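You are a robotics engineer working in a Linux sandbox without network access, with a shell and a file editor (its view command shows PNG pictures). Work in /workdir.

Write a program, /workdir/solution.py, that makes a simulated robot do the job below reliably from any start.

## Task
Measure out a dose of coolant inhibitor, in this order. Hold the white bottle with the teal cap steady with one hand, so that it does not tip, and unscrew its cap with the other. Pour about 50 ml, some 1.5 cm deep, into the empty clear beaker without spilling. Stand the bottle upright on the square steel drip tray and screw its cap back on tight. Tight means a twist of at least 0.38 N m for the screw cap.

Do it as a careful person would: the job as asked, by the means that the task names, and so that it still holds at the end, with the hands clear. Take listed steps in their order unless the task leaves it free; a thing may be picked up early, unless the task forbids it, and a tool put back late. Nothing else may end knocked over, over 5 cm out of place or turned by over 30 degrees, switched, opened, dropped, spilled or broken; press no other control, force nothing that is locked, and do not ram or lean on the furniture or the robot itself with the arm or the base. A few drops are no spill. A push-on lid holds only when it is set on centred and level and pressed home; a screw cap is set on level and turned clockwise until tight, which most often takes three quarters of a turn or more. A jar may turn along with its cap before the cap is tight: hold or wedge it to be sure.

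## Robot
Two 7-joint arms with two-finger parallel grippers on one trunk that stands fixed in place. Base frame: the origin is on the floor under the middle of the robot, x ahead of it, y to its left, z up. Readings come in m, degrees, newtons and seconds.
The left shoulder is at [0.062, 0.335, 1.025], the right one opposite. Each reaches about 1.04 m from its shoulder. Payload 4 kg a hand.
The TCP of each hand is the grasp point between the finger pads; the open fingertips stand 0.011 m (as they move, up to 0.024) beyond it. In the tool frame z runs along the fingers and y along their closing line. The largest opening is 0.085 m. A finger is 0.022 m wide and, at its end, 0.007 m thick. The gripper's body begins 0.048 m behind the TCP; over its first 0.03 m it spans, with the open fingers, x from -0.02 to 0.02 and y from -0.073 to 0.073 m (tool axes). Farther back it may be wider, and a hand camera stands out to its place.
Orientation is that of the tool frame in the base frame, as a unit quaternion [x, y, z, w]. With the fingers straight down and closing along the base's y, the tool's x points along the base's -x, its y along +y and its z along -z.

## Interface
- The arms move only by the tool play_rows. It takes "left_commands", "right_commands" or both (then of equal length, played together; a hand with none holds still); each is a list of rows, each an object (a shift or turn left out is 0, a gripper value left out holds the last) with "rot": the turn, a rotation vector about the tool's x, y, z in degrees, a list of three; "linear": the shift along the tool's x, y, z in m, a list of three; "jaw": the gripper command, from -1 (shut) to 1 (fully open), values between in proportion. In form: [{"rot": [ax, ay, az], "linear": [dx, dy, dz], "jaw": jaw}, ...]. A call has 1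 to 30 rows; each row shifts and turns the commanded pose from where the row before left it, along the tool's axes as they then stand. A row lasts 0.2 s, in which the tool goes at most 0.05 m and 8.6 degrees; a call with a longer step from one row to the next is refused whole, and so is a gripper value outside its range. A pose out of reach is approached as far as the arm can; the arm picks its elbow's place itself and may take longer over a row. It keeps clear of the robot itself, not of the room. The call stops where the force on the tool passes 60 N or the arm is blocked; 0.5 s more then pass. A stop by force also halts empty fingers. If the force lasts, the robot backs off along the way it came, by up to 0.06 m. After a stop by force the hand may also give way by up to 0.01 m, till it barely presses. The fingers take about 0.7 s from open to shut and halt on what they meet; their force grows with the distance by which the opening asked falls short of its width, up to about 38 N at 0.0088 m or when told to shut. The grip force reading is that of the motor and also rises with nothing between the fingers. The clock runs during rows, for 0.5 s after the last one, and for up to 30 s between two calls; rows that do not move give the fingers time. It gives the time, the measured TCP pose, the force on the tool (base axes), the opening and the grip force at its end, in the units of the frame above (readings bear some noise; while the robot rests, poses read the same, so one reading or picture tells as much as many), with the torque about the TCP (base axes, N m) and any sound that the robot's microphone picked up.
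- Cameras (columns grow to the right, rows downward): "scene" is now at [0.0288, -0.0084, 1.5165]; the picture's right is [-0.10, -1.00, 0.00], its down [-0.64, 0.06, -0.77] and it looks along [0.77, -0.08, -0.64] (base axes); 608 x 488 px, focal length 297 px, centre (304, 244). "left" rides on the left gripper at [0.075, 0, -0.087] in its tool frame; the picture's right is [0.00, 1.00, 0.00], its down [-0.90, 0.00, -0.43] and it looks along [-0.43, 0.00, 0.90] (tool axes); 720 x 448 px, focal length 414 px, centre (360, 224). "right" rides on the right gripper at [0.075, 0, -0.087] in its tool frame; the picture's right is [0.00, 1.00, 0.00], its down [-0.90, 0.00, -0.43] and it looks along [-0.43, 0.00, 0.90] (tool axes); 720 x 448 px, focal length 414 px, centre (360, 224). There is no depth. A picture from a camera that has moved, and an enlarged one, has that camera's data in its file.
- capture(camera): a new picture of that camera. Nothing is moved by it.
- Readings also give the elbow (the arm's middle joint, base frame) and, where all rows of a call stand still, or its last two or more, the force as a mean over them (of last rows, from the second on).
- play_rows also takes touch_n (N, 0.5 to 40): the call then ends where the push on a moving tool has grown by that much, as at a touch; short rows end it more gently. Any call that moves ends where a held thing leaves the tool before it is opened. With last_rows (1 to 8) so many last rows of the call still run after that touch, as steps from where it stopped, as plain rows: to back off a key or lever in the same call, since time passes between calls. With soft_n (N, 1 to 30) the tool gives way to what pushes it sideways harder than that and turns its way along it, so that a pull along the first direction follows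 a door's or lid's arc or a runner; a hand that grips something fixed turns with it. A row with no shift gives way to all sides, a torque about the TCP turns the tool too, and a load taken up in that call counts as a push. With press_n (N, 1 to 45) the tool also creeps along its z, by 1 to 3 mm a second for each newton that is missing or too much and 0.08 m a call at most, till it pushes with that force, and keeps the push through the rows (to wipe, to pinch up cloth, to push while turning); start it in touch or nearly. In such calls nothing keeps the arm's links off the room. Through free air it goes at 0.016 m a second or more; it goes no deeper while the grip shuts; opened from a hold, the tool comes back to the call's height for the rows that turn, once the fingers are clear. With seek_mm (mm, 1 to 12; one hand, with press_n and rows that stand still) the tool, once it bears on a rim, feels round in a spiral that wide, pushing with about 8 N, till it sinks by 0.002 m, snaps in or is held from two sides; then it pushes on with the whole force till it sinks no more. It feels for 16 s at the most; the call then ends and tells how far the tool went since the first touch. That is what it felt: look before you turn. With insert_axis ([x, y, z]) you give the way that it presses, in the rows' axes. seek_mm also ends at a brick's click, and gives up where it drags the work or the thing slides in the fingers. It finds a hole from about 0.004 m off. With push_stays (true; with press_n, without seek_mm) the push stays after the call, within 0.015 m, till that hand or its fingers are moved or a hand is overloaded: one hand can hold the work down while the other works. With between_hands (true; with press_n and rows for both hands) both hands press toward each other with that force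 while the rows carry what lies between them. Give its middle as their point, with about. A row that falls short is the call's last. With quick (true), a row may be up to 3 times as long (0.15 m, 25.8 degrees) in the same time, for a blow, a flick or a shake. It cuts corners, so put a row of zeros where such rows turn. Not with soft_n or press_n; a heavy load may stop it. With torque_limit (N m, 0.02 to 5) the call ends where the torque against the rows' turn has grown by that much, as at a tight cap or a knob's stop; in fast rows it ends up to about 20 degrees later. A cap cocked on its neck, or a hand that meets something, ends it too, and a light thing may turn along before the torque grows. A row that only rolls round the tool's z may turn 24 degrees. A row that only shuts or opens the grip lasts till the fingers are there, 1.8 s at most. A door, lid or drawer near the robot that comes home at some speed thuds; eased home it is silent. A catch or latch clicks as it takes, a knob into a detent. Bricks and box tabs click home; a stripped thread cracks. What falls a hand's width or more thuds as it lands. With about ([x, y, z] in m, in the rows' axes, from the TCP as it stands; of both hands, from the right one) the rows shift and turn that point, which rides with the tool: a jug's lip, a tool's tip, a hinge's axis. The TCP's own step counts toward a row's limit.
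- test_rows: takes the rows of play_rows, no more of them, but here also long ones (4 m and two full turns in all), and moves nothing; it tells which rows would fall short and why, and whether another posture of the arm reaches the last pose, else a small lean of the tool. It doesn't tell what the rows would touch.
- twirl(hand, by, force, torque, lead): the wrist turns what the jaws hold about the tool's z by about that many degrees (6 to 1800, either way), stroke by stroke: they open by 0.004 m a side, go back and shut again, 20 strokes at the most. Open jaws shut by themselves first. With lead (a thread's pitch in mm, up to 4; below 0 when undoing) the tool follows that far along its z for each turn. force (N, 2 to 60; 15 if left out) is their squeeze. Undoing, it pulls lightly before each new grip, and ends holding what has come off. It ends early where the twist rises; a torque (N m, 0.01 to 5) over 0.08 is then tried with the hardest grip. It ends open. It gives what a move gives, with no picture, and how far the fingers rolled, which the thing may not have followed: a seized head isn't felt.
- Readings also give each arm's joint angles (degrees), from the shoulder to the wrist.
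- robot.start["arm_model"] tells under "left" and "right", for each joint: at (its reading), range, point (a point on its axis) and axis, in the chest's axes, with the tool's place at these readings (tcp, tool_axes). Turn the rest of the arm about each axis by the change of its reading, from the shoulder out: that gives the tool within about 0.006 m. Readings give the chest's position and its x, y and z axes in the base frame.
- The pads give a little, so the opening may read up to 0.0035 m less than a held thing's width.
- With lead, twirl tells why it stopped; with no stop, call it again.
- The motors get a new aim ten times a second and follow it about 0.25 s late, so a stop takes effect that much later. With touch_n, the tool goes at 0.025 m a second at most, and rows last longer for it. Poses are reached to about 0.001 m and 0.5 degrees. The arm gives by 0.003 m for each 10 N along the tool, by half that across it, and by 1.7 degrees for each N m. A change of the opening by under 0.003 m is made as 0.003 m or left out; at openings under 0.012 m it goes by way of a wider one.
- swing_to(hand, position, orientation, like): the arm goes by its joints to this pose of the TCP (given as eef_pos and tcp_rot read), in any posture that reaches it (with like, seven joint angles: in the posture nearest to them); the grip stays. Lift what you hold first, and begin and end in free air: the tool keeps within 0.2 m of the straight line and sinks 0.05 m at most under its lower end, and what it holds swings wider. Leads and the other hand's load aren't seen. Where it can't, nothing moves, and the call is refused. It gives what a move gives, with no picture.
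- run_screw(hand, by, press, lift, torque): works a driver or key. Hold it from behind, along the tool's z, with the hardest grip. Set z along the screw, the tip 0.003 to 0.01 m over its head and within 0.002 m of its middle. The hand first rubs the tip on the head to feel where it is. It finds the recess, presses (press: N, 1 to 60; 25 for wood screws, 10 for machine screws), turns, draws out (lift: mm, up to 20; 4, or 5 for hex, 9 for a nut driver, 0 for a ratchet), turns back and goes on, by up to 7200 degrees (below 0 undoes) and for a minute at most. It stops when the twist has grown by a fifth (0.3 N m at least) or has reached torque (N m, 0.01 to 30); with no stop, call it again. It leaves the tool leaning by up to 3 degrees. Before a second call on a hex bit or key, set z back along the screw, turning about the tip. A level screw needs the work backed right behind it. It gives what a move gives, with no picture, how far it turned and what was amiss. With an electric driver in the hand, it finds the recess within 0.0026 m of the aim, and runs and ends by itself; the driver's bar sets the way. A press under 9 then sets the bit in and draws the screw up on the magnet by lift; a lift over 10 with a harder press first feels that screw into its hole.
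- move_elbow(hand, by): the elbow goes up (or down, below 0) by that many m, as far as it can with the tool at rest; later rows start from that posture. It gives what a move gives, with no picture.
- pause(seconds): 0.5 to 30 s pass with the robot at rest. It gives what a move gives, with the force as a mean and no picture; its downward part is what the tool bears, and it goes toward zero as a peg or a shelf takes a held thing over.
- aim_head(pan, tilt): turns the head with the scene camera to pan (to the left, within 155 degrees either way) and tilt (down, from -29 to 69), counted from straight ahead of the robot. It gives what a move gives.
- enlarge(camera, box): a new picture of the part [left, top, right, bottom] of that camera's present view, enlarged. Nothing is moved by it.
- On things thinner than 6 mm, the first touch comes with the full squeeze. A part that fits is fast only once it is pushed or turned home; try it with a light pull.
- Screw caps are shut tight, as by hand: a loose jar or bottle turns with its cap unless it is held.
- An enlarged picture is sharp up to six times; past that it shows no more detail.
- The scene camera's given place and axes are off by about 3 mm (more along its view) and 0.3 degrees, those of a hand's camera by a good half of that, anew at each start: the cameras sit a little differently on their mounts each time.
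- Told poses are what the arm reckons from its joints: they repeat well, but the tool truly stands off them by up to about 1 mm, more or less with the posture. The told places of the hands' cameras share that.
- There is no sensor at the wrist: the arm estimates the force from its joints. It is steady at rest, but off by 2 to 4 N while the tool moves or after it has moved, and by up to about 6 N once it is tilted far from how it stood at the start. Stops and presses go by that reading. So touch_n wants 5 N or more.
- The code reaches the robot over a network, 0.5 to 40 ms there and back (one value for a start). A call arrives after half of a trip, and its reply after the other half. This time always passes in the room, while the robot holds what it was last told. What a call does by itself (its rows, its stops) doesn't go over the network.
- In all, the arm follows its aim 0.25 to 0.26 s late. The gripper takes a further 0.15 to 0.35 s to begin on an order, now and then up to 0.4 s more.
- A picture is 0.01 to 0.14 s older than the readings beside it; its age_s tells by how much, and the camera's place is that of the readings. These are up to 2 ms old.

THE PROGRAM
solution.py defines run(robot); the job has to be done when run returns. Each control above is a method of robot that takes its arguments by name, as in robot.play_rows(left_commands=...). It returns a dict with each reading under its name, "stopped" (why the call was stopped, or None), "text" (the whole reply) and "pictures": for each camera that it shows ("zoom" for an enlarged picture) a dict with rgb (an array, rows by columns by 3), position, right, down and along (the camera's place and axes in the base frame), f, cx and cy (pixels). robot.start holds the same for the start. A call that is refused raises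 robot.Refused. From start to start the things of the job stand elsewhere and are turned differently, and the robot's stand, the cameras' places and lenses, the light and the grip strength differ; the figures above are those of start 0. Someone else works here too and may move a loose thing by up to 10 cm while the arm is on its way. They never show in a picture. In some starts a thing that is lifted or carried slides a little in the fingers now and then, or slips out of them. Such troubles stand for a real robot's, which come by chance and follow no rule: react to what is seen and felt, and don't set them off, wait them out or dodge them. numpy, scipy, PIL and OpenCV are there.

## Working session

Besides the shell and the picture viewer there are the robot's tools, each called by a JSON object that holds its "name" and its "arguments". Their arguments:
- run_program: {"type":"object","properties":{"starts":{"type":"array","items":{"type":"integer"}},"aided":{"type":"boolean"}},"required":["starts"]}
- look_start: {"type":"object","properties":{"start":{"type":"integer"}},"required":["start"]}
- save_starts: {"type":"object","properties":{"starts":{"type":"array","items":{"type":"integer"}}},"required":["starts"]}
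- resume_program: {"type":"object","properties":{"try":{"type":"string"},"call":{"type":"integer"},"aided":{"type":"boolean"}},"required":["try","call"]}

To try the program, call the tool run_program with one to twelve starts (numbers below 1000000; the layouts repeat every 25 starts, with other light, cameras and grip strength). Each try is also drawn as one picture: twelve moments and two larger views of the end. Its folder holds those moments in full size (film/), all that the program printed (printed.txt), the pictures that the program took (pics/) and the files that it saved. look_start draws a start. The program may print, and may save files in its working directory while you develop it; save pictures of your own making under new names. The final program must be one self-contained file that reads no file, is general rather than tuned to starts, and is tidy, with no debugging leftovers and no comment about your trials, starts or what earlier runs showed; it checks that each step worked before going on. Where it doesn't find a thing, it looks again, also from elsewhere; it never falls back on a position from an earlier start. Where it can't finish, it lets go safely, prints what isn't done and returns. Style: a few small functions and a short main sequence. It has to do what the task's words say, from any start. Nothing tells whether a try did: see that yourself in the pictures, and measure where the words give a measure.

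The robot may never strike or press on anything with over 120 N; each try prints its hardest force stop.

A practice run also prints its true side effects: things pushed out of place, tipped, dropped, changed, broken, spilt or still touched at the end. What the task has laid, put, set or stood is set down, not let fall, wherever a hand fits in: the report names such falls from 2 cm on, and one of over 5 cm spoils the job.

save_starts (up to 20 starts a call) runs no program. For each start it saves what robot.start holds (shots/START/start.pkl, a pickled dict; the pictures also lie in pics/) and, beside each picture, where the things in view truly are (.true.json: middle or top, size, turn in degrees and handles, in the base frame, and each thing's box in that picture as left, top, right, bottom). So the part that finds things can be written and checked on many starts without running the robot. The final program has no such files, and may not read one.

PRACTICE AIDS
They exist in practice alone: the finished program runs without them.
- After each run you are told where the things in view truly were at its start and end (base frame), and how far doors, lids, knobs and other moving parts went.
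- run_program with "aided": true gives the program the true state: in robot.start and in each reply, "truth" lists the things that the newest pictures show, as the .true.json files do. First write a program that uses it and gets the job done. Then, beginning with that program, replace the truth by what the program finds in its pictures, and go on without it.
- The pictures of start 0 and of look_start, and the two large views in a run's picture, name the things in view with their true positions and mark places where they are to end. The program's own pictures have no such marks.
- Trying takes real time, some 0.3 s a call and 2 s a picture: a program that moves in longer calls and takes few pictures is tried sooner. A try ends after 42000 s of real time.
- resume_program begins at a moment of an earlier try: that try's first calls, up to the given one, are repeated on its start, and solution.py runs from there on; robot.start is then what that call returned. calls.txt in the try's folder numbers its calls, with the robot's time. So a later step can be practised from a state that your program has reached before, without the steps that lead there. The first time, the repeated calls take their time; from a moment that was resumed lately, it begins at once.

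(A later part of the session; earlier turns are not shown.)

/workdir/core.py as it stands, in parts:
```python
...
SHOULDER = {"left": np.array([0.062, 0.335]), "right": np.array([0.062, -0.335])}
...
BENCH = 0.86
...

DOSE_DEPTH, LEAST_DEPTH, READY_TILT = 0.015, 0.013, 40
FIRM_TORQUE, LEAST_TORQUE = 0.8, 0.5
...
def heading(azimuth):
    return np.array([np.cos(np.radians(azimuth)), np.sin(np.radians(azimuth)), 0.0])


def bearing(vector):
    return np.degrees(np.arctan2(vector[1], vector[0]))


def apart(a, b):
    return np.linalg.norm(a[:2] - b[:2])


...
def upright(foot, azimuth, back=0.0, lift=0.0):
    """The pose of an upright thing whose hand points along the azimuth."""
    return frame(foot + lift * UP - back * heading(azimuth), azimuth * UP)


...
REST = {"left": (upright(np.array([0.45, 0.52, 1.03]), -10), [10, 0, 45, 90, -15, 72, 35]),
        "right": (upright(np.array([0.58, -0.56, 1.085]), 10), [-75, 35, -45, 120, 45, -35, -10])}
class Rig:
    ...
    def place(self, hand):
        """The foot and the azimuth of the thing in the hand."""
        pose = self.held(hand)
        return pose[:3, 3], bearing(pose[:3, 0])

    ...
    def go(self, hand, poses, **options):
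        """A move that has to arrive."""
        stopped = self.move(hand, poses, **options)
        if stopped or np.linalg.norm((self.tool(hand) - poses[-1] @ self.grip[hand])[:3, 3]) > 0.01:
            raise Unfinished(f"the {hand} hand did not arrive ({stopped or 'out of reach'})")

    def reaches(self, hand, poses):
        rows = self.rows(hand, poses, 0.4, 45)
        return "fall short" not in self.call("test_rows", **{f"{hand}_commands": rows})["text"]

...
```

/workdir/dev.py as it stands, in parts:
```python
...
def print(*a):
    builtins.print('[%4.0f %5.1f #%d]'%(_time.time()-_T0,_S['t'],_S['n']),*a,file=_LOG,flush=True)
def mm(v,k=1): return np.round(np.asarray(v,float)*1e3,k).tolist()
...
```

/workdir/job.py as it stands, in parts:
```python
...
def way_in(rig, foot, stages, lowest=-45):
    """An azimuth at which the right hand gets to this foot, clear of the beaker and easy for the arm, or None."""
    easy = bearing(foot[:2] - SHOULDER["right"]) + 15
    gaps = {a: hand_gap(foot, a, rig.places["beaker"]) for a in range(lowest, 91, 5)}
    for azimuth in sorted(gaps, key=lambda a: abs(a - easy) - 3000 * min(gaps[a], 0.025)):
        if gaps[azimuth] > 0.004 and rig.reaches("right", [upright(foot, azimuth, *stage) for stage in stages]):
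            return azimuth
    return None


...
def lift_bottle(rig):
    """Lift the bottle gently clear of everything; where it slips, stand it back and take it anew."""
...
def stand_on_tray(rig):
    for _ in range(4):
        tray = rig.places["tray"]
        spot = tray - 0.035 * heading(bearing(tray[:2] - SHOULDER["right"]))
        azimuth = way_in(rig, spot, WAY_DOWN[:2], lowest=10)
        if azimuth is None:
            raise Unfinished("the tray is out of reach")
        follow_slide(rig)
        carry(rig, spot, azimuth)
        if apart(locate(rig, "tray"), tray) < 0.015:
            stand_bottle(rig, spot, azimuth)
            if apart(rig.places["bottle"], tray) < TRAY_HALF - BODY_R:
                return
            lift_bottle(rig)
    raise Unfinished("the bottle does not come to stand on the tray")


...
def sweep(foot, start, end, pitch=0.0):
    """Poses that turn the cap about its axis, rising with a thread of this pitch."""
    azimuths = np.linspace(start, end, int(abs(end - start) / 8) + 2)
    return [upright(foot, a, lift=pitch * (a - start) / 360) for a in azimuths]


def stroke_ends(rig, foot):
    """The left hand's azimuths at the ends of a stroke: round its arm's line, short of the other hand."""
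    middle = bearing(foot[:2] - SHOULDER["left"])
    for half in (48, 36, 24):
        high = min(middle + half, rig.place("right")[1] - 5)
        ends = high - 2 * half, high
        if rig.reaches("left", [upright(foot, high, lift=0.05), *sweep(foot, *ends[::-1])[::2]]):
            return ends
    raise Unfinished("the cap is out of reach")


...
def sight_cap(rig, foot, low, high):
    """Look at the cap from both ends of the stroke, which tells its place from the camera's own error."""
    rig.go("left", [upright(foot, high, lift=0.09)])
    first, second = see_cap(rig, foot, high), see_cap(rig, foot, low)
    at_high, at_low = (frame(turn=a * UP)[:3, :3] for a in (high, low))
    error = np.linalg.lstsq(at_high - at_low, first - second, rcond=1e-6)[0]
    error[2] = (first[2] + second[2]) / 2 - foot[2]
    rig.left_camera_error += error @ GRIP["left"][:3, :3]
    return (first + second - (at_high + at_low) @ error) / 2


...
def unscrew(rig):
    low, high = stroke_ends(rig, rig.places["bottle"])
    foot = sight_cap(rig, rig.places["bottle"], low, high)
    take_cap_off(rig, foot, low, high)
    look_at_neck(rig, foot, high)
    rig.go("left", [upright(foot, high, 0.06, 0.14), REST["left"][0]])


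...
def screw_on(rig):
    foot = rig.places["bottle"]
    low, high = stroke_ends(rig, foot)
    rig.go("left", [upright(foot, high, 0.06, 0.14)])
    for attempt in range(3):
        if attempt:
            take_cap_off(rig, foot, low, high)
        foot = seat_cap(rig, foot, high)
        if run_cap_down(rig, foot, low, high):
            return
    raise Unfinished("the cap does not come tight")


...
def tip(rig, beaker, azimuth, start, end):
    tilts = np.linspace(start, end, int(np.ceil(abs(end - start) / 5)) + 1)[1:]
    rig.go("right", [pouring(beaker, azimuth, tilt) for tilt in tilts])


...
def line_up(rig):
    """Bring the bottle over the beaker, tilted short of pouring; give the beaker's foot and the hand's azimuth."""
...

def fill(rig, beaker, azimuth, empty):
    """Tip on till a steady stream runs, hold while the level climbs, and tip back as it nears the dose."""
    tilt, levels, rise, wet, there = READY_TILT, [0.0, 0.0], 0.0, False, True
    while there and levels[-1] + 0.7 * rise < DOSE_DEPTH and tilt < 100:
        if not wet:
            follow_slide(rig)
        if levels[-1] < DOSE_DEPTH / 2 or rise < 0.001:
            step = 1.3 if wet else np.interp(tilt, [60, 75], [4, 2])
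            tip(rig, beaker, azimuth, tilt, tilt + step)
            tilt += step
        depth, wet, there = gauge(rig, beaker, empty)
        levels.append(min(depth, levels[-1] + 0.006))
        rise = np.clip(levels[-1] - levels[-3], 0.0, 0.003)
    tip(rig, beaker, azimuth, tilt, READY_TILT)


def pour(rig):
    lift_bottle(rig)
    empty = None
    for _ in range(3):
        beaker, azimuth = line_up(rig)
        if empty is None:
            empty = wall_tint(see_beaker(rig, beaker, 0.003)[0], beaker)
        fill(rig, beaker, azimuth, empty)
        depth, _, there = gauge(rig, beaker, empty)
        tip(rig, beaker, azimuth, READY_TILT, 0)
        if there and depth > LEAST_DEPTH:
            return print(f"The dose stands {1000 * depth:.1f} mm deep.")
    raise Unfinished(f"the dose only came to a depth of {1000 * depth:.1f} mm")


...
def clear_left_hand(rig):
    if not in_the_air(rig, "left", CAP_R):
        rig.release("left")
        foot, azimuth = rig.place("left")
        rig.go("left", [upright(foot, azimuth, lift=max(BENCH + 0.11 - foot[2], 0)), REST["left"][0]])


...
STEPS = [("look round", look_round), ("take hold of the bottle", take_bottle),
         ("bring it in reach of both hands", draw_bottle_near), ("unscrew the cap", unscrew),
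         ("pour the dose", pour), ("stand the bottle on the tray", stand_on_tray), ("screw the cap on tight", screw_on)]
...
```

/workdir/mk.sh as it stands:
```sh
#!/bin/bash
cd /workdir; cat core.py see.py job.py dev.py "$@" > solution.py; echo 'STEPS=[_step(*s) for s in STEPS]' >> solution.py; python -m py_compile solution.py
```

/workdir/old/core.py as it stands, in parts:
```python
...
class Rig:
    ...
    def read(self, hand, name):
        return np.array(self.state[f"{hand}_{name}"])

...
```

View /workdir/v/m.png

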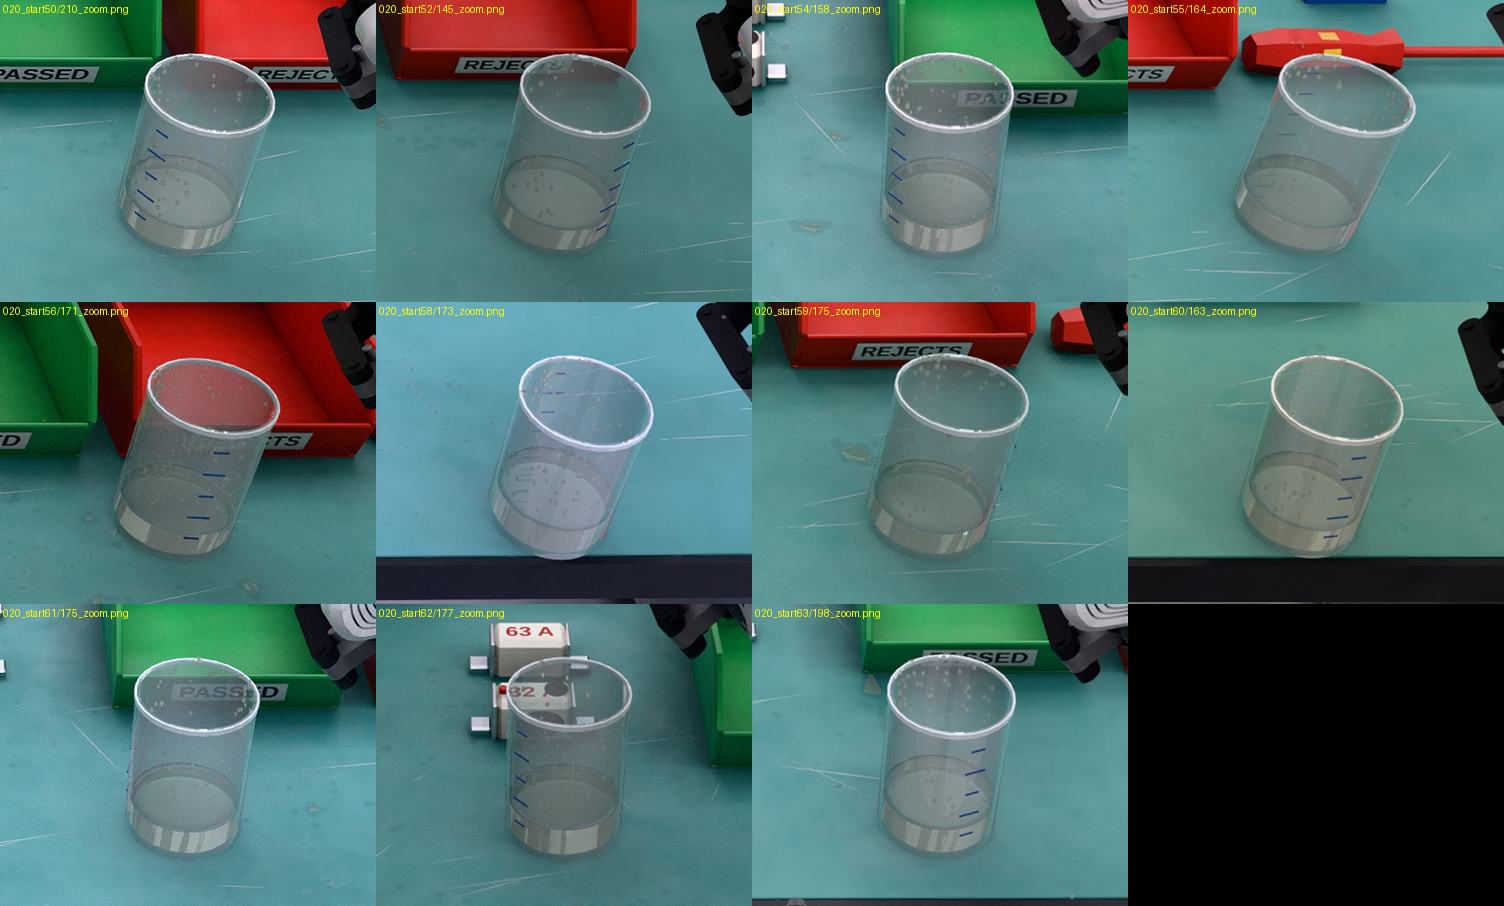

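```bash
cd /workdir && for f in core see job; do cp $f.py old/${f}_020.py; done && python - <<'E'
import re
j=open('job.py').read()
def rep(a,b):
    global j
    assert j.count(a)==1,(a,j.count(a)); j=j.replace(a,b)
rep('''def stroke_ends(rig, foot):''','''def stand_off(foot, azimuth):
    """Where the left hand comes in from and goes out to: high over the bench, on its arm's side of the bottle."""
    return upright(np.array([*foot[:2], BENCH + 0.12]) - 0.1 * heading(arm_line("left", foot)), azimuth)


def stroke_ends(rig, foot):''')
rep('''    middle = bearing(foot[:2] - SHOULDER["left"])
    for half in (48, 36, 24):
        high = min(middle + half, rig.place("right")[1] - 5)
        ends = high - 2 * half, high
        if rig.reaches("left", [upright(foot, high, lift=0.05), *sweep(foot, *ends[::-1])[::2]]):
            return ends
''','''    for half in (48, 36, 24):
        high = min(arm_line("left", foot) + half, rig.place("right")[1] - 5)
        low = high - 2 * half
        if rig.reaches("left", [stand_off(foot, high), upright(foot, high, lift=0.05), *sweep(foot, high, low)[::2]]):
            return low, high
''')
rep('''bearing(foot[:2] - SHOULDER["right"]) + 15''','''arm_line("right", foot) + 15''')
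rep('''heading(bearing(tray[:2] - SHOULDER["right"]))''','''heading(arm_line("right", tray))''')
rep('''    rig.go("left", [upright(foot, high, lift=0.09)])
''','''    rig.go("left", [stand_off(foot, high)])
''')
rep('''    rig.go("left", [upright(foot, high, 0.06, 0.14), REST["left"][0]])''','''    rig.go("left", [stand_off(foot, high), REST["left"][0]])''')
rep('''    rig.go("left", [upright(foot, high, 0.06, 0.14)])''','''    rig.go("left", [stand_off(foot, high)])''')
rep('''        rig.go("left", [upright(foot, azimuth, lift=max(BENCH + 0.11 - foot[2], 0)), REST["left"][0]])
''','''        if foot[2] < BENCH + 0.1:
            rig.go("left", [upright(foot, azimuth, lift=max(BENCH + 0.045 - foot[2], 0)), stand_off(foot, azimuth)])
        rig.go("left", [REST["left"][0]])
''')
rep('''    tilts = np.linspace(start, end, int(np.ceil(abs(end - start) / 5)) + 1)[1:]''','''    tilts = np.linspace(start, end, int(abs(end - start) / 5) + 2)[1:]''')
rep('''def fill(rig, beaker, azimuth, empty):
    """Tip on till a steady stream runs, hold while the level climbs, and tip back as it nears the dose."""
    tilt, levels, rise, wet, there = READY_TILT, [0.0, 0.0], 0.0, False, True
    while there and levels[-1] + 0.7 * rise < DOSE_DEPTH and tilt < 100:
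''','''def fill(rig, beaker, azimuth, empty, tilt, depth):
    """Tip on till a steady stream runs, hold while the level climbs, tip back near the dose; give the last tilt."""
    tip(rig, beaker, azimuth, READY_TILT, tilt)
    levels, rise, wet, there = [depth, depth], 0.0, False, True
    while there and levels[-1] + 0.7 * rise + AFTERFLOW < DOSE_DEPTH and tilt < 100:
''')
rep('''            step = 1.3 if wet else np.interp(tilt, [60, 75], [4, 2])
''','''            step = np.interp(levels[-1], [0.008, 0.012], [1.3, 0.8]) if wet else np.interp(tilt, [60, 75], [4, 2])
''')
rep('''    tip(rig, beaker, azimuth, tilt, READY_TILT)

''','''    tip(rig, beaker, azimuth, tilt, READY_TILT)
    return tilt

''')
rep('''    empty = None
    for _ in range(3):
''','''    empty, tilt, depth = None, READY_TILT, 0.0
    for _ in range(4):
''')
rep('''        fill(rig, beaker, azimuth, empty)
''','''        tilt = fill(rig, beaker, azimuth, empty, max(tilt - 6, READY_TILT), depth)
''')
open('job.py','w').write(j)
j=open('core.py').read()
rep('''DOSE_DEPTH, LEAST_DEPTH, READY_TILT = 0.015, 0.013, 40''','''DOSE_DEPTH, LEAST_DEPTH, AFTERFLOW, READY_TILT = 0.0155, 0.013, 0.0015, 40''')
rep('''def apart(a, b):''','''def arm_line(hand, point):
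    return bearing(point[:2] - SHOULDER[hand])


def apart(a, b):''')
open('core.py','w').write(j)
E
cat > x_move.py <<'E'
# the first look at each thing is told 6-10 cm off, as if it had been moved since
_rng=np.random.default_rng(int(_T0*1000)%100000); _left={'bottle':1,'beaker':0,'tray':1}
_locate=locate
def _off():
    return _rng.uniform(0.04,0.10)*heading(_rng.uniform(0,360))
def locate(rig,name):
    foot=_locate(rig,name)
    if _left[name]:
        _left[name]-=1; d=_off(); print('MOVED fake',name,mm(d,0)); foot=rig.places[name]=foot+d
    return foot
_pour0=pour
def pour(rig):
    lift_bottle(rig)
    d=_off(); print('MOVED fake beaker',mm(d,0)); rig.places['beaker']=rig.places['beaker']+d
    beaker, azimuth = line_up(rig)
    tip(rig, beaker, azimuth, 40, 0)
STEPS[4]=('dry pour',pour)
E
./mk.sh x_move.py
```

```text
(no output)
```

{"name": "run_program", "arguments": {"starts": [57,7,12,11,17,3,21,24,8,20,14,16], "aided": true}}

```text
start 57: the program ran to its end; ended at 200 s after 144 calls; force stops 0; side effects: none; picture: runs/021_start57/film.png
truly, at the start (base frame, m): inhibitor bottle middle [0.66, -0.143, 0.945], turned -85.0 degrees; clean beaker middle [0.767, -0.024, 0.908], turned -160.0 degrees; drip tray top [0.707, 0.169, 0.867], turned 121.0 degrees; screw cap middle [0.66, -0.143, 1.025], turned -85.0 degrees
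truly, at the end (base frame, m): inhibitor bottle middle [0.68, 0.149, 0.953], turned -77.0 degrees; clean beaker middle [0.767, -0.024, 0.908], turned -160.0 degrees; drip tray top [0.707, 0.169, 0.867], turned 121.0 degrees; insulated screwdriver middle [0.9, -0.601, 0.874], turned -90.0 degrees
truly, parts that move: fuse tester power switch turns from 0 (shut) to 50 (open) degrees: -0 at the start, -0 to -0 on the way, -0 at the end; relay tester power switch turns from 0 (shut) to 50 (open) degrees: -0 at the start, -0 to -0 on the way, -0 at the end; relay tester test button slides from 0 (shut) to 4 (open) mm: -0 at the start, -0 to -0 on the way, -0 at the end; relay tester volts dial turns from 0 (shut) to 140 (open) degrees: 0 at the start, 0 to 0 on the way, 0 at the end; fuse tester test button slides from 0 (shut) to 4 (open) mm: -0 at the start, -0 to -0 on the way, -0 at the end

start 7: the program ran to its end; ended at 202 s after 146 calls; force stops 0; side effects: none; picture: runs/021_start7/film.png
truly, at the start (base frame, m): inhibitor bottle middle [0.66, -0.143, 0.945], turned -85.0 degrees; clean beaker middle [0.767, -0.024, 0.908], turned -160.0 degrees; drip tray top [0.707, 0.169, 0.867], turned 121.0 degrees; screw cap middle [0.66, -0.143, 1.025], turned -85.0 degrees
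truly, at the end (base frame, m): inhibitor bottle middle [0.672, 0.146, 0.953], turned -76.0 degrees; clean beaker middle [0.767, -0.024, 0.908], turned -160.0 degrees; drip tray top [0.707, 0.169, 0.867], turned 122.0 degrees; insulated screwdriver middle [0.9, -0.601, 0.874], turned -90.0 degrees
truly, parts that move: fuse tester power switch turns from 0 (shut) to 50 (open) degrees: -0 at the start, -0 to -0 on the way, -0 at the end; relay tester test button slides from 0 (shut) to 4 (open) mm: -0 at the start, -0 to -0 on the way, -0 at the end; relay tester volts dial turns from 0 (shut) to 140 (open) degrees: 0 at the start, 0 to 0 on the way, 0 at the end; fuse tester test button slides from 0 (shut) to 4 (open) mm: -0 at the start, -0 to -0 on the way, -0 at the end; relay tester power switch turns from 0 (shut) to 50 (open) degrees: -0 at the start, -0 to -0 on the way, -0 at the end

start 12: the program ran to its end; ended at 202 s after 145 calls; force stops 0; side effects: none; picture: runs/021_start12/film.png
truly, at the start (base frame, m): inhibitor bottle middle [0.752, -0.122, 0.945], turned 6.0 degrees; clean beaker middle [0.871, -0.066, 0.908], turned -141.0 degrees; drip tray top [0.79, 0.182, 0.867], turned 113.0 degrees; screw cap middle [0.752, -0.122, 1.025], turned 6.0 degrees
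truly, at the end (base frame, m): inhibitor bottle middle [0.771, 0.156, 0.953], turned 23.0 degrees; clean beaker middle [0.871, -0.066, 0.908], turned -141.0 degrees; drip tray top [0.79, 0.182, 0.867], turned 113.0 degrees
truly, parts that move: fuse tester power switch turns from 0 (shut) to 50 (open) degrees: -0 at the start, -0 to -0 on the way, -0 at the end; fuse tester test button slides from 0 (shut) to 4 (open) mm: -0 at the start, -0 to -0 on the way, -0 at the end; relay tester volts dial turns from 0 (shut) to 140 (open) degrees: 0 at the start, 0 to 0 on the way, 0 at the end; relay tester test button slides from 0 (shut) to 4 (open) mm: -0 at the start, -0 to -0 on the way, -0 at the end; relay tester power switch turns from 0 (shut) to 50 (open) degrees: -0 at the start, -0 to -0 on the way, -0 at the end

start 11: the program ran to its end; ended at 231 s after 154 calls; force stops 0; side effects: none; picture: runs/021_start11/film.png
truly, at the start (base frame, m): inhibitor bottle middle [0.813, 0.005, 0.945], turned -30.0 degrees; clean beaker middle [0.789, -0.14, 0.908], turned 161.0 degrees; drip tray top [0.776, 0.387, 0.867], turned 112.0 degrees
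truly, at the end (base frame, m): inhibitor bottle middle [0.752, 0.358, 0.953], turned 6.0 degrees; clean beaker middle [0.789, -0.14, 0.908], turned 161.0 degrees; drip tray top [0.776, 0.387, 0.867], turned 112.0 degrees; screw cap middle [0.752, 0.358, 1.033], turned 37.0 degrees; insulated screwdriver middle [0.9, -0.601, 0.874], turned -90.0 degrees
truly, parts that move: relay tester test button slides from 0 (shut) to 4 (open) mm: -0 at the start, -0 to -0 on the way, -0 at the end; relay tester volts dial turns from 0 (shut) to 140 (open) degrees: 0 at the start, 0 to 0 on the way, 0 at the end; relay tester power switch turns from 0 (shut) to 50 (open) degrees: -0 at the start, -0 to -0 on the way, -0 at the end; fuse tester power switch turns from 0 (shut) to 50 (open) degrees: -0 at the start, -0 to -0 on the way, -0 at the end; fuse tester test button slides from 0 (shut) to 4 (open) mm: -0 at the start, -0 to -0 on the way, -0 at the end; lug press ram slides from 0 (shut) to 80 (open) mm: -0 at the start, -0 to -0 on the way, -0 at the end

start 17: the program ran to its end; ended at 255 s after 156 calls; force stops 0; side effects: none; picture: runs/021_start17/film.png
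truly, at the start (base frame, m): inhibitor bottle middle [0.619, 0.198, 0.945], turned 136.0 degrees; clean beaker middle [0.604, -0.262, 0.908], turned 114.0 degrees; drip tray top [0.673, 0.482, 0.867], turned -133.0 degrees; screw cap middle [0.619, 0.198, 1.025], turned 136.0 degrees
truly, at the end (base frame, m): inhibitor bottle middle [0.655, 0.453, 0.953], turned 144.0 degrees; clean beaker middle [0.604, -0.262, 0.908], turned 114.0 degrees; drip tray top [0.673, 0.482, 0.867], turned -133.0 degrees; screw cap middle [0.655, 0.453, 1.033], turned 171.0 degrees; insulated screwdriver middle [0.85, -0.551, 0.874], turned -90.0 degrees; drip tray middle [0.673, 0.482, 0.869], turned -133.0 degrees; terminal block middle [0.93, -0.55, 0.882], turned -90.0 degrees
truly, parts that move: relay tester volts dial turns from 0 (shut) to 140 (open) degrees: 0 at the start, 0 to 0 on the way, 0 at the end; relay tester power switch turns from 0 (shut) to 50 (open) degrees: -0 at the start, -0 to -0 on the way, -0 at the end; relay tester test button slides from 0 (shut) to 4 (open) mm: -0 at the start, -0 to -0 on the way, -0 at the end; lug press ram slides from 0 (shut) to 80 (open) mm: -0 at the start, -0 to -0 on the way, -0 at the end

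start 3: the program ran to its end; ended at 230 s after 155 calls; force stops 0; side effects: none; picture: runs/021_start3/film.png
truly, at the start (base frame, m): inhibitor bottle middle [0.765, -0.038, 0.945], turned 49.0 degrees; clean beaker middle [0.66, -0.249, 0.908], turned 11.0 degrees; drip tray top [0.774, 0.362, 0.867], turned -100.0 degrees
truly, at the end (base frame, m): inhibitor bottle middle [0.757, 0.341, 0.953], turned 82.0 degrees; clean beaker middle [0.66, -0.249, 0.908], turned 11.0 degrees; drip tray top [0.774, 0.362, 0.867], turned -100.0 degrees; screw cap middle [0.757, 0.341, 1.033], turned 108.0 degrees; insulated screwdriver middle [0.9, -0.601, 0.874], turned -90.0 degrees
truly, parts that move: relay tester test button slides from 0 (shut) to 4 (open) mm: -0 at the start, -0 to -0 on the way, -0 at the end; fuse tester power switch turns from 0 (shut) to 50 (open) degrees: -0 at the start, -0 to -0 on the way, -0 at the end; relay tester volts dial turns from 0 (shut) to 140 (open) degrees: 0 at the start, 0 to 0 on the way, 0 at the end; relay tester power switch turns from 0 (shut) to 50 (open) degrees: -0 at the start, -0 to -0 on the way, -0 at the end; fuse tester test button slides from 0 (shut) to 4 (open) mm: -0 at the start, -0 to -0 on the way, -0 at the end; lug press ram slides from 0 (shut) to 80 (open) mm: -0 at the start, -0 to -0 on the way, -0 at the end

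start 21: the program ran to its end; ended at 293 s after 193 calls; force stops 0; side effects: none; picture: runs/021_start21/film.png
truly, at the start (base frame, m): inhibitor bottle middle [0.755, -0.035, 0.945], turned -45.0 degrees; clean beaker middle [0.687, -0.234, 0.908], turned -84.0 degrees; drip tray top [0.774, 0.295, 0.867], turned -70.0 degrees; screw cap middle [0.755, -0.035, 1.025], turned -45.0 degrees
truly, at the end (base frame, m): inhibitor bottle middle [0.746, 0.274, 0.953], turned -25.0 degrees; clean beaker middle [0.687, -0.234, 0.908], turned -84.0 degrees; drip tray top [0.774, 0.295, 0.867], turned -70.0 degrees; insulated screwdriver middle [0.9, -0.601, 0.874], turned -90.0 degrees; screw cap middle [0.746, 0.274, 1.033], turned 0.0 degrees
truly, parts that move: relay tester test button slides from 0 (shut) to 4 (open) mm: -0 at the start, -0 to -0 on the way, -0 at the end; fuse tester power switch turns from 0 (shut) to 50 (open) degrees: -0 at the start, -0 to -0 on the way, -0 at the end; relay tester volts dial turns from 0 (shut) to 140 (open) degrees: 0 at the start, 0 to 0 on the way, 0 at the end; relay tester power switch turns from 0 (shut) to 50 (open) degrees: -0 at the start, -0 to -0 on the way, -0 at the end; fuse tester test button slides from 0 (shut) to 4 (open) mm: -0 at the start, -0 to -0 on the way, -0 at the end; lug press ram slides from 0 (shut) to 80 (open) mm: -0 at the start, -0 to -0 on the way, -0 at the end

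start 24: the program ran to its end; ended at 227 s after 157 calls; force stops 0; side effects: none; picture: runs/021_start24/film.png
truly, at the start (base frame, m): inhibitor bottle middle [0.85, 0.011, 0.945], turned 173.0 degrees; clean beaker middle [0.771, -0.364, 0.908], turned 38.0 degrees; drip tray top [0.747, 0.282, 0.867], turned 65.0 degrees
truly, at the end (base frame, m): inhibitor bottle middle [0.713, 0.254, 0.953], turned 180.0 degrees; clean beaker middle [0.771, -0.364, 0.908], turned 38.0 degrees; drip tray top [0.747, 0.282, 0.867], turned 65.0 degrees; screw cap middle [0.713, 0.254, 1.033], turned -151.0 degrees; insulated screwdriver middle [0.9, -0.601, 0.874], turned -90.0 degrees
truly, parts that move: relay tester test button slides from 0 (shut) to 4 (open) mm: -0 at the start, -0 to -0 on the way, -0 at the end; relay tester volts dial turns from 0 (shut) to 140 (open) degrees: 0 at the start, 0 to 0 on the way, 0 at the end; fuse tester power switch turns from 0 (shut) to 50 (open) degrees: -0 at the start, -0 to -0 on the way, -0 at the end; relay tester power switch turns from 0 (shut) to 50 (open) degrees: -0 at the start, -0 to -0 on the way, -0 at the end; fuse tester test button slides from 0 (shut) to 4 (open) mm: -0 at the start, -0 to -0 on the way, -0 at the end; marker printer power switch turns from 0 (shut) to 50 (open) degrees: -0 at the start, -0 to -0 on the way, -0 at the end; marker printer print button slides from 0 (shut) to 4 (open) mm: -0 at the start, -0 to -0 on the way, -0 at the end; lug press ram slides from 0 (shut) to 80 (open) mm: -0 at the start, -0 to -0 on the way, -0 at the end

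start 8: the program ran to its end; ended at 257 s after 170 calls; force stops 0; side effects: none; picture: runs/021_start8/film.png
truly, at the start (base frame, m): inhibitor bottle middle [0.684, -0.185, 0.945], turned -56.0 degrees; clean beaker middle [0.582, -0.308, 0.908], turned 91.0 degrees; drip tray top [0.652, 0.088, 0.867], turned 132.0 degrees; screw cap middle [0.684, -0.185, 1.025], turned -56.0 degrees; drip tray middle [0.652, 0.088, 0.869], turned 132.0 degrees
truly, at the end (base frame, m): inhibitor bottle middle [0.62, 0.058, 0.953], turned -4.0 degrees; clean beaker middle [0.582, -0.308, 0.908], turned 91.0 degrees; drip tray top [0.652, 0.088, 0.867], turned 132.0 degrees; insulated screwdriver middle [0.85, -0.651, 0.874], turned -90.0 degrees; terminal block middle [0.93, -0.65, 0.882], turned -90.0 degrees
truly, parts that move: fuse tester power switch turns from 0 (shut) to 50 (open) degrees: -0 at the start, -0 to -0 on the way, -0 at the end; relay tester test button slides from 0 (shut) to 4 (open) mm: -0 at the start, -0 to -0 on the way, -0 at the end; fuse tester test button slides from 0 (shut) to 4 (open) mm: -0 at the start, -0 to -0 on the way, -0 at the end; relay tester volts dial turns from 0 (shut) to 140 (open) degrees: 0 at the start, 0 to 0 on the way, 0 at the end; relay tester power switch turns from 0 (shut) to 50 (open) degrees: -0 at the start, -0 to -0 on the way, -0 at the end

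start 20: the program ran to its end; ended at 226 s after 138 calls; force stops 0; side effects: none; picture: runs/021_start20/film.png
truly, at the start (base frame, m): inhibitor bottle middle [0.756, 0.174, 0.945], turned 171.0 degrees; clean beaker middle [0.742, 0.004, 0.908], turned -131.0 degrees; drip tray top [0.642, 0.377, 0.867], turned 172.0 degrees
truly, at the end (base frame, m): inhibitor bottle middle [0.624, 0.354, 0.953], turned -170.0 degrees; clean beaker middle [0.742, 0.004, 0.908], turned -131.0 degrees; drip tray top [0.642, 0.377, 0.867], turned 172.0 degrees; screw cap middle [0.624, 0.354, 1.033], turned -145.0 degrees; insulated screwdriver middle [0.85, -0.601, 0.874], turned -90.0 degrees; drip tray middle [0.642, 0.377, 0.869], turned 172.0 degrees; terminal block middle [0.93, -0.6, 0.882], turned -90.0 degrees
truly, parts that move: relay tester power switch turns from 0 (shut) to 50 (open) degrees: -0 at the start, -0 to -0 on the way, -0 at the end; relay tester volts dial turns from 0 (shut) to 140 (open) degrees: 0 at the start, 0 to 0 on the way, 0 at the end; relay tester test button slides from 0 (shut) to 4 (open) mm: -0 at the start, -0 to -0 on the way, -0 at the end; fuse tester power switch turns from 0 (shut) to 50 (open) degrees: -0 at the start, -0 to -0 on the way, -0 at the end; fuse tester test button slides from 0 (shut) to 4 (open) mm: -0 at the start, -0 to -0 on the way, -0 at the end

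start 14: the program ran to its end; ended at 228 s after 156 calls; force stops 0; side effects: none; picture: runs/021_start14/film.png
truly, at the start (base frame, m): inhibitor bottle middle [0.718, -0.165, 0.945], turned 15.0 degrees; clean beaker middle [0.708, -0.384, 0.908], turned 27.0 degrees; drip tray top [0.769, 0.285, 0.867], turned -110.0 degrees; screw cap middle [0.718, -0.165, 1.025], turned 15.0 degrees
truly, at the end (base frame, m): inhibitor bottle middle [0.738, 0.262, 0.953], turned 33.0 degrees; clean beaker middle [0.708, -0.384, 0.908], turned 27.0 degrees; drip tray top [0.769, 0.285, 0.867], turned -110.0 degrees; screw cap middle [0.738, 0.262, 1.033], turned 61.0 degrees; insulated screwdriver middle [0.9, -0.651, 0.874], turned -90.0 degrees
truly, parts that move: fuse tester power switch turns from 0 (shut) to 50 (open) degrees: -0 at the start, -0 to -0 on the way, -0 at the end; relay tester test button slides from 0 (shut) to 4 (open) mm: -0 at the start, -0 to -0 on the way, -0 at the end; fuse tester test button slides from 0 (shut) to 4 (open) mm: -0 at the start, -0 to -0 on the way, -0 at the end; relay tester volts dial turns from 0 (shut) to 140 (open) degrees: 0 at the start, 0 to 0 on the way, 0 at the end; relay tester power switch turns from 0 (shut) to 50 (open) degrees: -0 at the start, -0 to -0 on the way, -0 at the end; marker printer power switch turns from 0 (shut) to 50 (open) degrees: -0 at the start, -0 to -0 on the way, -0 at the end; lug press ram slides from 0 (shut) to 80 (open) mm: -0 at the start, -0 to -0 on the way, -0 at the end

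start 16: the program ran to its end; ended at 201 s after 130 calls; force stops 0; side effects: none; picture: runs/021_start16/film.png
truly, at the start (base frame, m): inhibitor bottle middle [0.649, 0.076, 0.945], turned -93.0 degrees; clean beaker middle [0.715, -0.207, 0.908], turned 143.0 degrees; screw cap middle [0.649, 0.076, 1.025], turned -93.0 degrees
truly, at the end (base frame, m): inhibitor bottle middle [0.697, 0.372, 0.953], turned -94.0 degrees; clean beaker middle [0.715, -0.207, 0.908], turned 143.0 degrees; drip tray top [0.728, 0.398, 0.867], turned -71.0 degrees; screw cap middle [0.697, 0.372, 1.033], turned -65.0 degrees; insulated screwdriver middle [0.9, -0.601, 0.874], turned -90.0 degrees
truly, parts that move: relay tester volts dial turns from 0 (shut) to 140 (open) degrees: 0 at the start, 0 to 0 on the way, 0 at the end; relay tester test button slides from 0 (shut) to 4 (open) mm: -0 at the start, -0 to -0 on the way, -0 at the end; relay tester power switch turns from 0 (shut) to 50 (open) degrees: -0 at the start, -0 to -0 on the way, -0 at the end; fuse tester power switch turns from 0 (shut) to 50 (open) degrees: -0 at the start, -0 to -0 on the way, -0 at the end; fuse tester test button slides from 0 (shut) to 4 (open) mm: -0 at the start, -0 to -0 on the way, -0 at the end; lug press ram slides from 0 (shut) to 80 (open) mm: -0 at the start, -0 to -0 on the way, -0 at the end
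```

```bash
cd /workdir && python sm.py 021 | cut -c1-900; for s in 57 7 12 8; do echo $s; grep -A1 twist runs/021_start$s/log.txt | tail -1;  tail -3 runs/021_start$s/log.txt | cut -c1-200; done
```

```text
== 021_start3 499s: #7 MOVED fake tray [46.0, -8.0, 0.0]; #9 MOVED fake bottle [-26.0, -35.0, 0.0]; #12 fit_bottle q0.58; #12 close_in False r [649.2, -104.8, 1021.3] az19.7 F[-1.5, -3.7, -1.0] T[0.06, -0.03, 0.73] w0.0852 q[2, 26, -26,; #14 fit_beaker q-0.09; #35 fit_beaker q0.33; #42 slide 3.4 slide [1.9, -0.2, -3.2] lean -2.3 tilt 2; #46 lower right dz 2.0; #78 slide 0.5 slide [0.4, -0.2, 0.3] lean 0.0 tilt 0; #82 MOVED fake beaker [44.0, 49.0, 0.0]; #87 fit_beaker q-0.29; az2; #97 slide 3.1 slide [2.2, -0.1, -3.1] lean -1.6 tilt 2; #102 slide 8.3 slide [3.4, 0.2, -8.1] lean -3.8 tilt 2; #108 slide 13.9 slide [3.3, 0.1, -13.3] lean -5.2 tilt 1; #110 lower right dz 1.5; #122 lower left dz 13.4; #124 feel_cap_on True [4.6, 1.2, 2.8] cap-b [1.0, 0.0, 5.0] tilt 5/0
     strokes | -0 -0 -0 | 96 96 82 2  depth 
== 021_start7 443s: #5 MOVED fake tray [16.0, -45.0, 0.0]; #7 MOVED fake bottle [-10.0, -83.0, 0.0]; #11 fit_bottle q0.06; #11 close_in False r [558.1, -274.9, 1018.8] az29.8 F[-0.8, 0.5, -0.5] T[-0.24, -0.3, 0.07] w0.0853 q[-45, 20, -28; #40 lower right dz 0.2; #76 MOVED fake beaker [6.0, -42.0, 0.0]; #81 fit_beaker q-0.06; az20; #91 slide 4.2 slide [-0.6, 0.0, -4.1] lean -0.5 tilt 1; #95 slide 8.0 slide [1.4, -0.1, -7.7] lean -2.7 tilt 2; #99 slide 15.1 slide [2.4, 0.3, -14.5] lean -4.8 tilt 2; #103 lower right dz 1.0; #115 lower left dz 2.7; #116 feel_cap_on True [0.2, -1.0, 2.7] cap-b [1.0, 0.0, 4.0] tilt 3/0
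     strokes | -1 -0 -1 | 97 96 79 3  depth 
== 021_start8 581s: #5 MOVED fake tray [-80.0, -43.0, 0.0]; #8 MOVED fake bottle [60.0, -42.0, 0.0]; #11 fit_bottle q0.21; #11 close_in False r [644.4, -188.4, 1020.9] az-24.9 F[3.2, -2.7, -0.9] T[-0.4, -0.12, 0.53] w0.0851 q[54, 31, 19,; #13 fit_beaker q0.01; #35 fit_beaker q0.13; #42 slide 1.8 slide [-2.5, 0.8, -0.5] lean 0.9 tilt 0; #46 lower right dz -1.0; #82 MOVED fake beaker [41.0, -64.0, 0.0]; #87 fit_beaker q0.01; az10; #98 slide 4.9 slide [1.5, -0.2, -4.8] lean -2.0 tilt 3; #108 slide 10.8 slide [4.0, 0.1, -10.6] lean -4.5 tilt 3; #110 lower right dz 1.8; #122 lower left dz 6.5; #124 feel_cap_on False [6.6, -3.3, 6.6] cap-b [3.0, -1.0, 6.0] tilt 10/1; #128 lower left dz 19.9; #132 lower left dz 14.7; #133 level_cap lean now 9.8; #138 lower left dz 12.2; #140 feel_cap_on True [-1.4, 0.4, 2.6] cap-b [0.0, 0.0, 3.0] tilt 0/0
     strokes | -1 -0 -0 | 96 96 80 2  depth 
== 021_start11 467s: #7 MOVED fake tray [-31.0, -31.0, 0.0]; #9 MOVED fake bottle [66.0, -20.0, 0.0]; #12 fit_bottle q0.29; #12 close_in False r [779.0, -3.2, 1023.1] az-10.7 F[-2.9, 0.0, 4.6] T[0.01, 0.47, 0.01] w0.0851 q[36, 47, -11, 77; #14 fit_beaker q-0.03; #35 fit_beaker q-0.04; #46 lower right dz 0.6; #82 MOVED fake beaker [12.0, 83.0, 0.0]; #87 fit_beaker q-0.05; #89 fit_beaker q0.51; az12; #109 lower right dz 1.6; #121 lower left dz 12.4; #123 feel_cap_on True [-1.6, -0.6, 3.1] cap-b [-1.0, -1.0, 4.0] tilt 1/1
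     strokes | -0 -0 -0 | 96 97 87 2  depth 
== 021_start12 448s: #5 MOVED fake tray [41.0, -2.0, 0.0]; #7 MOVED fake bottle [-45.0, 22.0, 0.0]; #10 fit_bottle q0.09; #10 close_in False r [632.2, -163.0, 1019.3] az34.7 F[0.5, -0.9, -2.8] T[0.22, -0.26, 0.46] w0.0850 q[-25, 27, -30; #39 lower right dz 0.5; #75 MOVED fake beaker [1.0, -93.0, 0.0]; #80 fit_beaker q-0.12; az17; #102 lower right dz 1.2; #114 lower left dz 2.0; #115 feel_cap_on True [-0.2, -0.1, 2.0] cap-b [1.0, 0.0, 3.0] tilt 0/0
     strokes | -0 0 0 | 96 96 70 8  depth 
== 021_start14 475s: #7 MOVED fake tray [47.0, 80.0, 0.0]; #10 MOVED fake bottle [53.0, -61.0, 0.0]; #13 fit_bottle q0.20; #13 close_in False r [668.9, -247.2, 1019.5] az15.1 F[1.2, -3.3, -0.5] T[0.24, 0.26, 0.81] w0.0853 q[-18, 25, -24,; #15 fit_beaker q-0.07; #37 fit_beaker q-0.07; #49 lower right dz 0.7; #85 MOVED fake beaker [-34.0, 23.0, 0.0]; #90 fit_beaker q0.01; az0; #113 lower right dz 1.5; #124 lower left dz 1.5; #125 feel_cap_on True [-1.0, 0.3, 1.5] cap-b [0.0, 0.0, 3.0] tilt 0/0
     strokes | -1 -0 -0 | 96 96 81 3  depth 
== 021_start16 407s: #7 MOVED fake tray [65.0, -2.0, 0.0]; #9 MOVED fake bottle [41.0, 14.0, 0.0]; #12 fit_bottle q0.32; #12 close_in False r [620.3, 17.9, 1020.9] az49.8 F[2.8, 0.2, 2.1] T[-0.04, 0.28, 0.12] w0.0851 q[-7, 33, -34, 115; #14 fit_beaker q-0.04; #59 MOVED fake beaker [-36.0, -23.0, 0.0]; #64 fit_beaker q-0.03; az6; #87 lower right dz 0.9; #98 lower left dz -0.2; #99 feel_cap_on True [-0.6, 1.0, -0.2] cap-b [0.0, 0.0, 3.0] tilt 0/0
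     strokes | -0 -0 -1 | 96 96 92 2  depth 
== 021_start17 561s: #7 MOVED fake tray [-56.0, -4.0, 0.0]; #10 MOVED fake bottle [59.0, -37.0, 0.0]; #13 fit_bottle q0.11; #13 close_in False r [622.4, 83.6, 1023.7] az55.0 F[-0.5, -1.7, -2.7] T[0.58, -0.08, 0.14] w0.0851 q[-1, 37, -35, ; #15 fit_beaker q0.29; #61 MOVED fake beaker [-24.0, -50.0, 0.0]; #65 slide 5.3 slide [2.2, 0.8, -5.2] lean -2.5 tilt 2; #67 fit_beaker q0.08; az0; #82 slide 9.2 slide [3.8, -0.3, -8.9] lean -4.7 tilt 2; #90 lower right dz 2.6; #102 lower left dz 5.0; #104 feel_cap_on False [2.7, 4.2, 4.4] cap-b [1.0, 1.0, 3.0] tilt 1/1; #108 lower left dz 17.4; #112 lower left dz 16.9; #113 level_cap lean now 0.6; #118 lower left dz 12.8; #120 feel_cap_on True [-0.6, -3.5, 2.9] cap-b [1.0, 0.0, 3.0] tilt 0/0
     strokes | 0 1 0 | 96 96 69 12 2  depth 
== 021_start20 484s: #7 MOVED fake tray [-91.0, 40.0, 0.0]; #9 MOVED fake bottle [-2.0, 61.0, 0.0]; #12 fit_bottle q0.10; #12 close_in False r [691.7, 159.7, 1022.3] az49.7 F[0.1, 5.0, -1.6] T[-0.03, -0.17, -0.63] w0.0852 q[12, 44, -30,; #14 fit_beaker q0.03; #60 MOVED fake beaker [-58.0, -62.0, 0.0]; #65 fit_beaker q-0.01; az22; #75 slide 2.7 slide [-1.3, -1.1, -1.2] lean -0.7 tilt 1; #77 fit_tray q0.45; #84 slide 4.3 slide [-1.7, -1.3, -2.3] lean -1.4 tilt 1; #89 slide 6.5 slide [2.3, -0.1, -5.7] lean -4.3 tilt 3; #93 lower right dz 2.5; #105 lower left dz 10.4; #107 feel_cap_on True [-0.7, -0.9, 1.1] cap-b [0.0, -1.0, 3.0] tilt 0/0
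     strokes | 0 0 0 | 96 96 80 2  depth 
== 021_start21 673s: #7 MOVED fake tray [28.0, 67.0, 0.0]; #9 MOVED fake bottle [74.0, -0.0, 0.0]; #12 fit_bottle q0.09; #12 close_in False r [728.0, -69.6, 1019.8] az19.9 F[4.0, -0.1, 1.1] T[0.08, 0.0, 0.29] w0.0853 q[8, 33, -20, 110,; #14 fit_beaker q-0.09; #35 fit_beaker q0.05; #42 slide 4.0 slide [1.4, -0.1, -3.8] lean -2.0 tilt 2; #47 lower right dz 7.7; #79 slide 0.8 slide [0.8, -0.2, -0.1] lean 0.0 tilt 0; #81 fit_held_bottle q0.24; #81 slide inf slide [0.8, -0.2, -0.1] lean 0.0 tilt 0; #83 lower right dz 61.0; #86 fit_beaker q-0.05; #102 slide 0.2 slide [-0.2, -0.2, -0.1] lean 0.2 tilt 0; #106 MOVED fake beaker [-1.0, -66.0, 0.0]; #111 fit_beaker q0.00; #116 slide 9.4 slide [4.2, -1.3, -8.9] lean -5.2 tilt 5; az3; #134 lower right dz 1.9; #146 lower left dz 10.4; #148 feel_cap_on False [-2.0, 2.2, 4.4] cap-b [0.0, 0.0, 9.0] tilt 5/0; #152 lower left dz 7.6; #156 lower left dz 11.
     strokes | -0 -0 -0 | 97 96 81 2  depth 
== 021_start24 480s: #7 MOVED fake tray [15.0, 84.0, 0.0]; #10 MOVED fake bottle [62.0, -10.0, 0.0]; #13 fit_bottle q0.12; #13 close_in False r [819.1, -58.9, 1021.6] az34.9 F[-3.1, 3.0, -3.3] T[0.21, -0.32, -0.42] w0.0853 q[-5, 45, -27,; #15 fit_beaker q0.29; #45 lower right dz 0.8; #81 MOVED fake beaker [41.0, 75.0, 0.0]; #86 fit_beaker q-0.12; az0; #101 slide 1.8 slide [2.2, -0.9, 0.7] lean -0.7 tilt 1; #109 lower right dz 1.8; #120 lower left dz 0.1; #121 feel_cap_on True [-0.2, -0.2, 0.1] cap-b [0.0, 0.0, 3.0] tilt 0/0
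     strokes | -0 -0 -0 | 96 96 70 11 3  depth 
== 021_start57 419s: #5 MOVED fake tray [-40.0, -42.0, 0.0]; #7 MOVED fake bottle [49.0, 25.0, 0.0]; #10 fit_bottle q0.32; #10 close_in False r [624.7, -172.9, 1020.3] az34.9 F[2.5, -0.3, -0.5] T[-0.04, -0.02, 0.42] w0.0852 q[-26, 26, -2; #39 lower right dz 0.6; #75 MOVED fake beaker [82.0, 25.0, 0.0]; #80 fit_beaker q-0.17; az20; #102 lower right dz 0.8; #113 lower left dz 1.8; #114 feel_cap_on True [-1.8, 0.1, 1.8] cap-b [0.0, 1.0, 3.0] tilt 0/0
     strokes | -1 -1 -0 | 96 96 89 2  depth 
57
          cap-b [0.0, 1.0, 0.0] yaw -65.0/-78.0 tilt 0/0 bz 0.869
[ 419 183.0 #136]    ! play_rows stopped in row 3 (left hand): the torque grew by the amount asked; the commanded pose is now the measured one []
[ 419 183.0 #137] twist l [679.2, 148.0, 866.7] az28.8 F[1.5, -0.7, 0.7] T[0.16, 0.02, 0.15] w0.0468 q[45, 36, 32, 69, 5, 59, -52] | R F[2.2, -0.5, -0.3] T[0.07, -0.04, 0.36]
          cap-b [0.0, 1.0, 0.0] yaw -65.0/-78.0 tilt 0/0 bz 0.869
7
          cap-b [0.0, 0.0, 1.0] yaw -61.0/-76.0 tilt 0/0 bz 0.868
[ 443 184.9 #138]    ! play_rows stopped in row 3 (left hand): the torque grew by the amount asked; the commanded pose is now the measured one []
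[ 443 184.9 #139] twist l [673.2, 146.9, 867.6] az28.4 F[0.4, 0.1, -0.7] T[-0.25, -0.03, 0.03] w0.0468 q[30, 33, 2, 69, 27, 62, -66] | R F[0.4, -0.4, -1.0] T[-0.09, -0.45, -0.02]
          cap-b [0.0, 0.0, 1.0] yaw -61.0/-76.0 tilt 0/0 bz 0.868
12
          cap-b [0.0, 0.0, 1.0] yaw 50.0/23.0 tilt 0/0 bz 0.868
[ 447 184.6 #137]    ! play_rows stopped in row 3 (left hand): the torque grew by the amount asked; the commanded pose is now the measured one []
[ 448 184.6 #138] twist l [770.9, 157.0, 867.2] az26.1 F[1.4, -3.0, -0.9] T[0.4, 0.11, 0.29] w0.0464 q[27, 46, 12, 46, 14, 68, -50] | R F[0.3, -2.5, -2.9] T[0.21, -0.2, 0.59]
          cap-b [0.0, 0.0, 1.0] yaw 50.0/23.0 tilt 0/0 bz 0.868
8
          cap-b [0.0, 1.0, 1.0] yaw 6.0/-5.0 tilt 0/1 bz 0.868
[ 580 240.5 #162]    ! play_rows stopped in row 3 (left hand): the torque grew by the amount asked; the commanded pose is now the measured one []
[ 581 240.5 #163] twist l [621.1, 58.7, 867.6] az19.5 F[3.1, -2.8, 1.3] T[0.15, 0.39, 0.18] w0.0467 q[35, 31, -6, 73, 32, 62, -70] | R F[4.2, -1.8, 2.0] T[-0.59, 0.3, 0.67]
          cap-b [0.0, 1.0, 1.0] yaw 6.0/-5.0 tilt 0/1 bz 0.868
```

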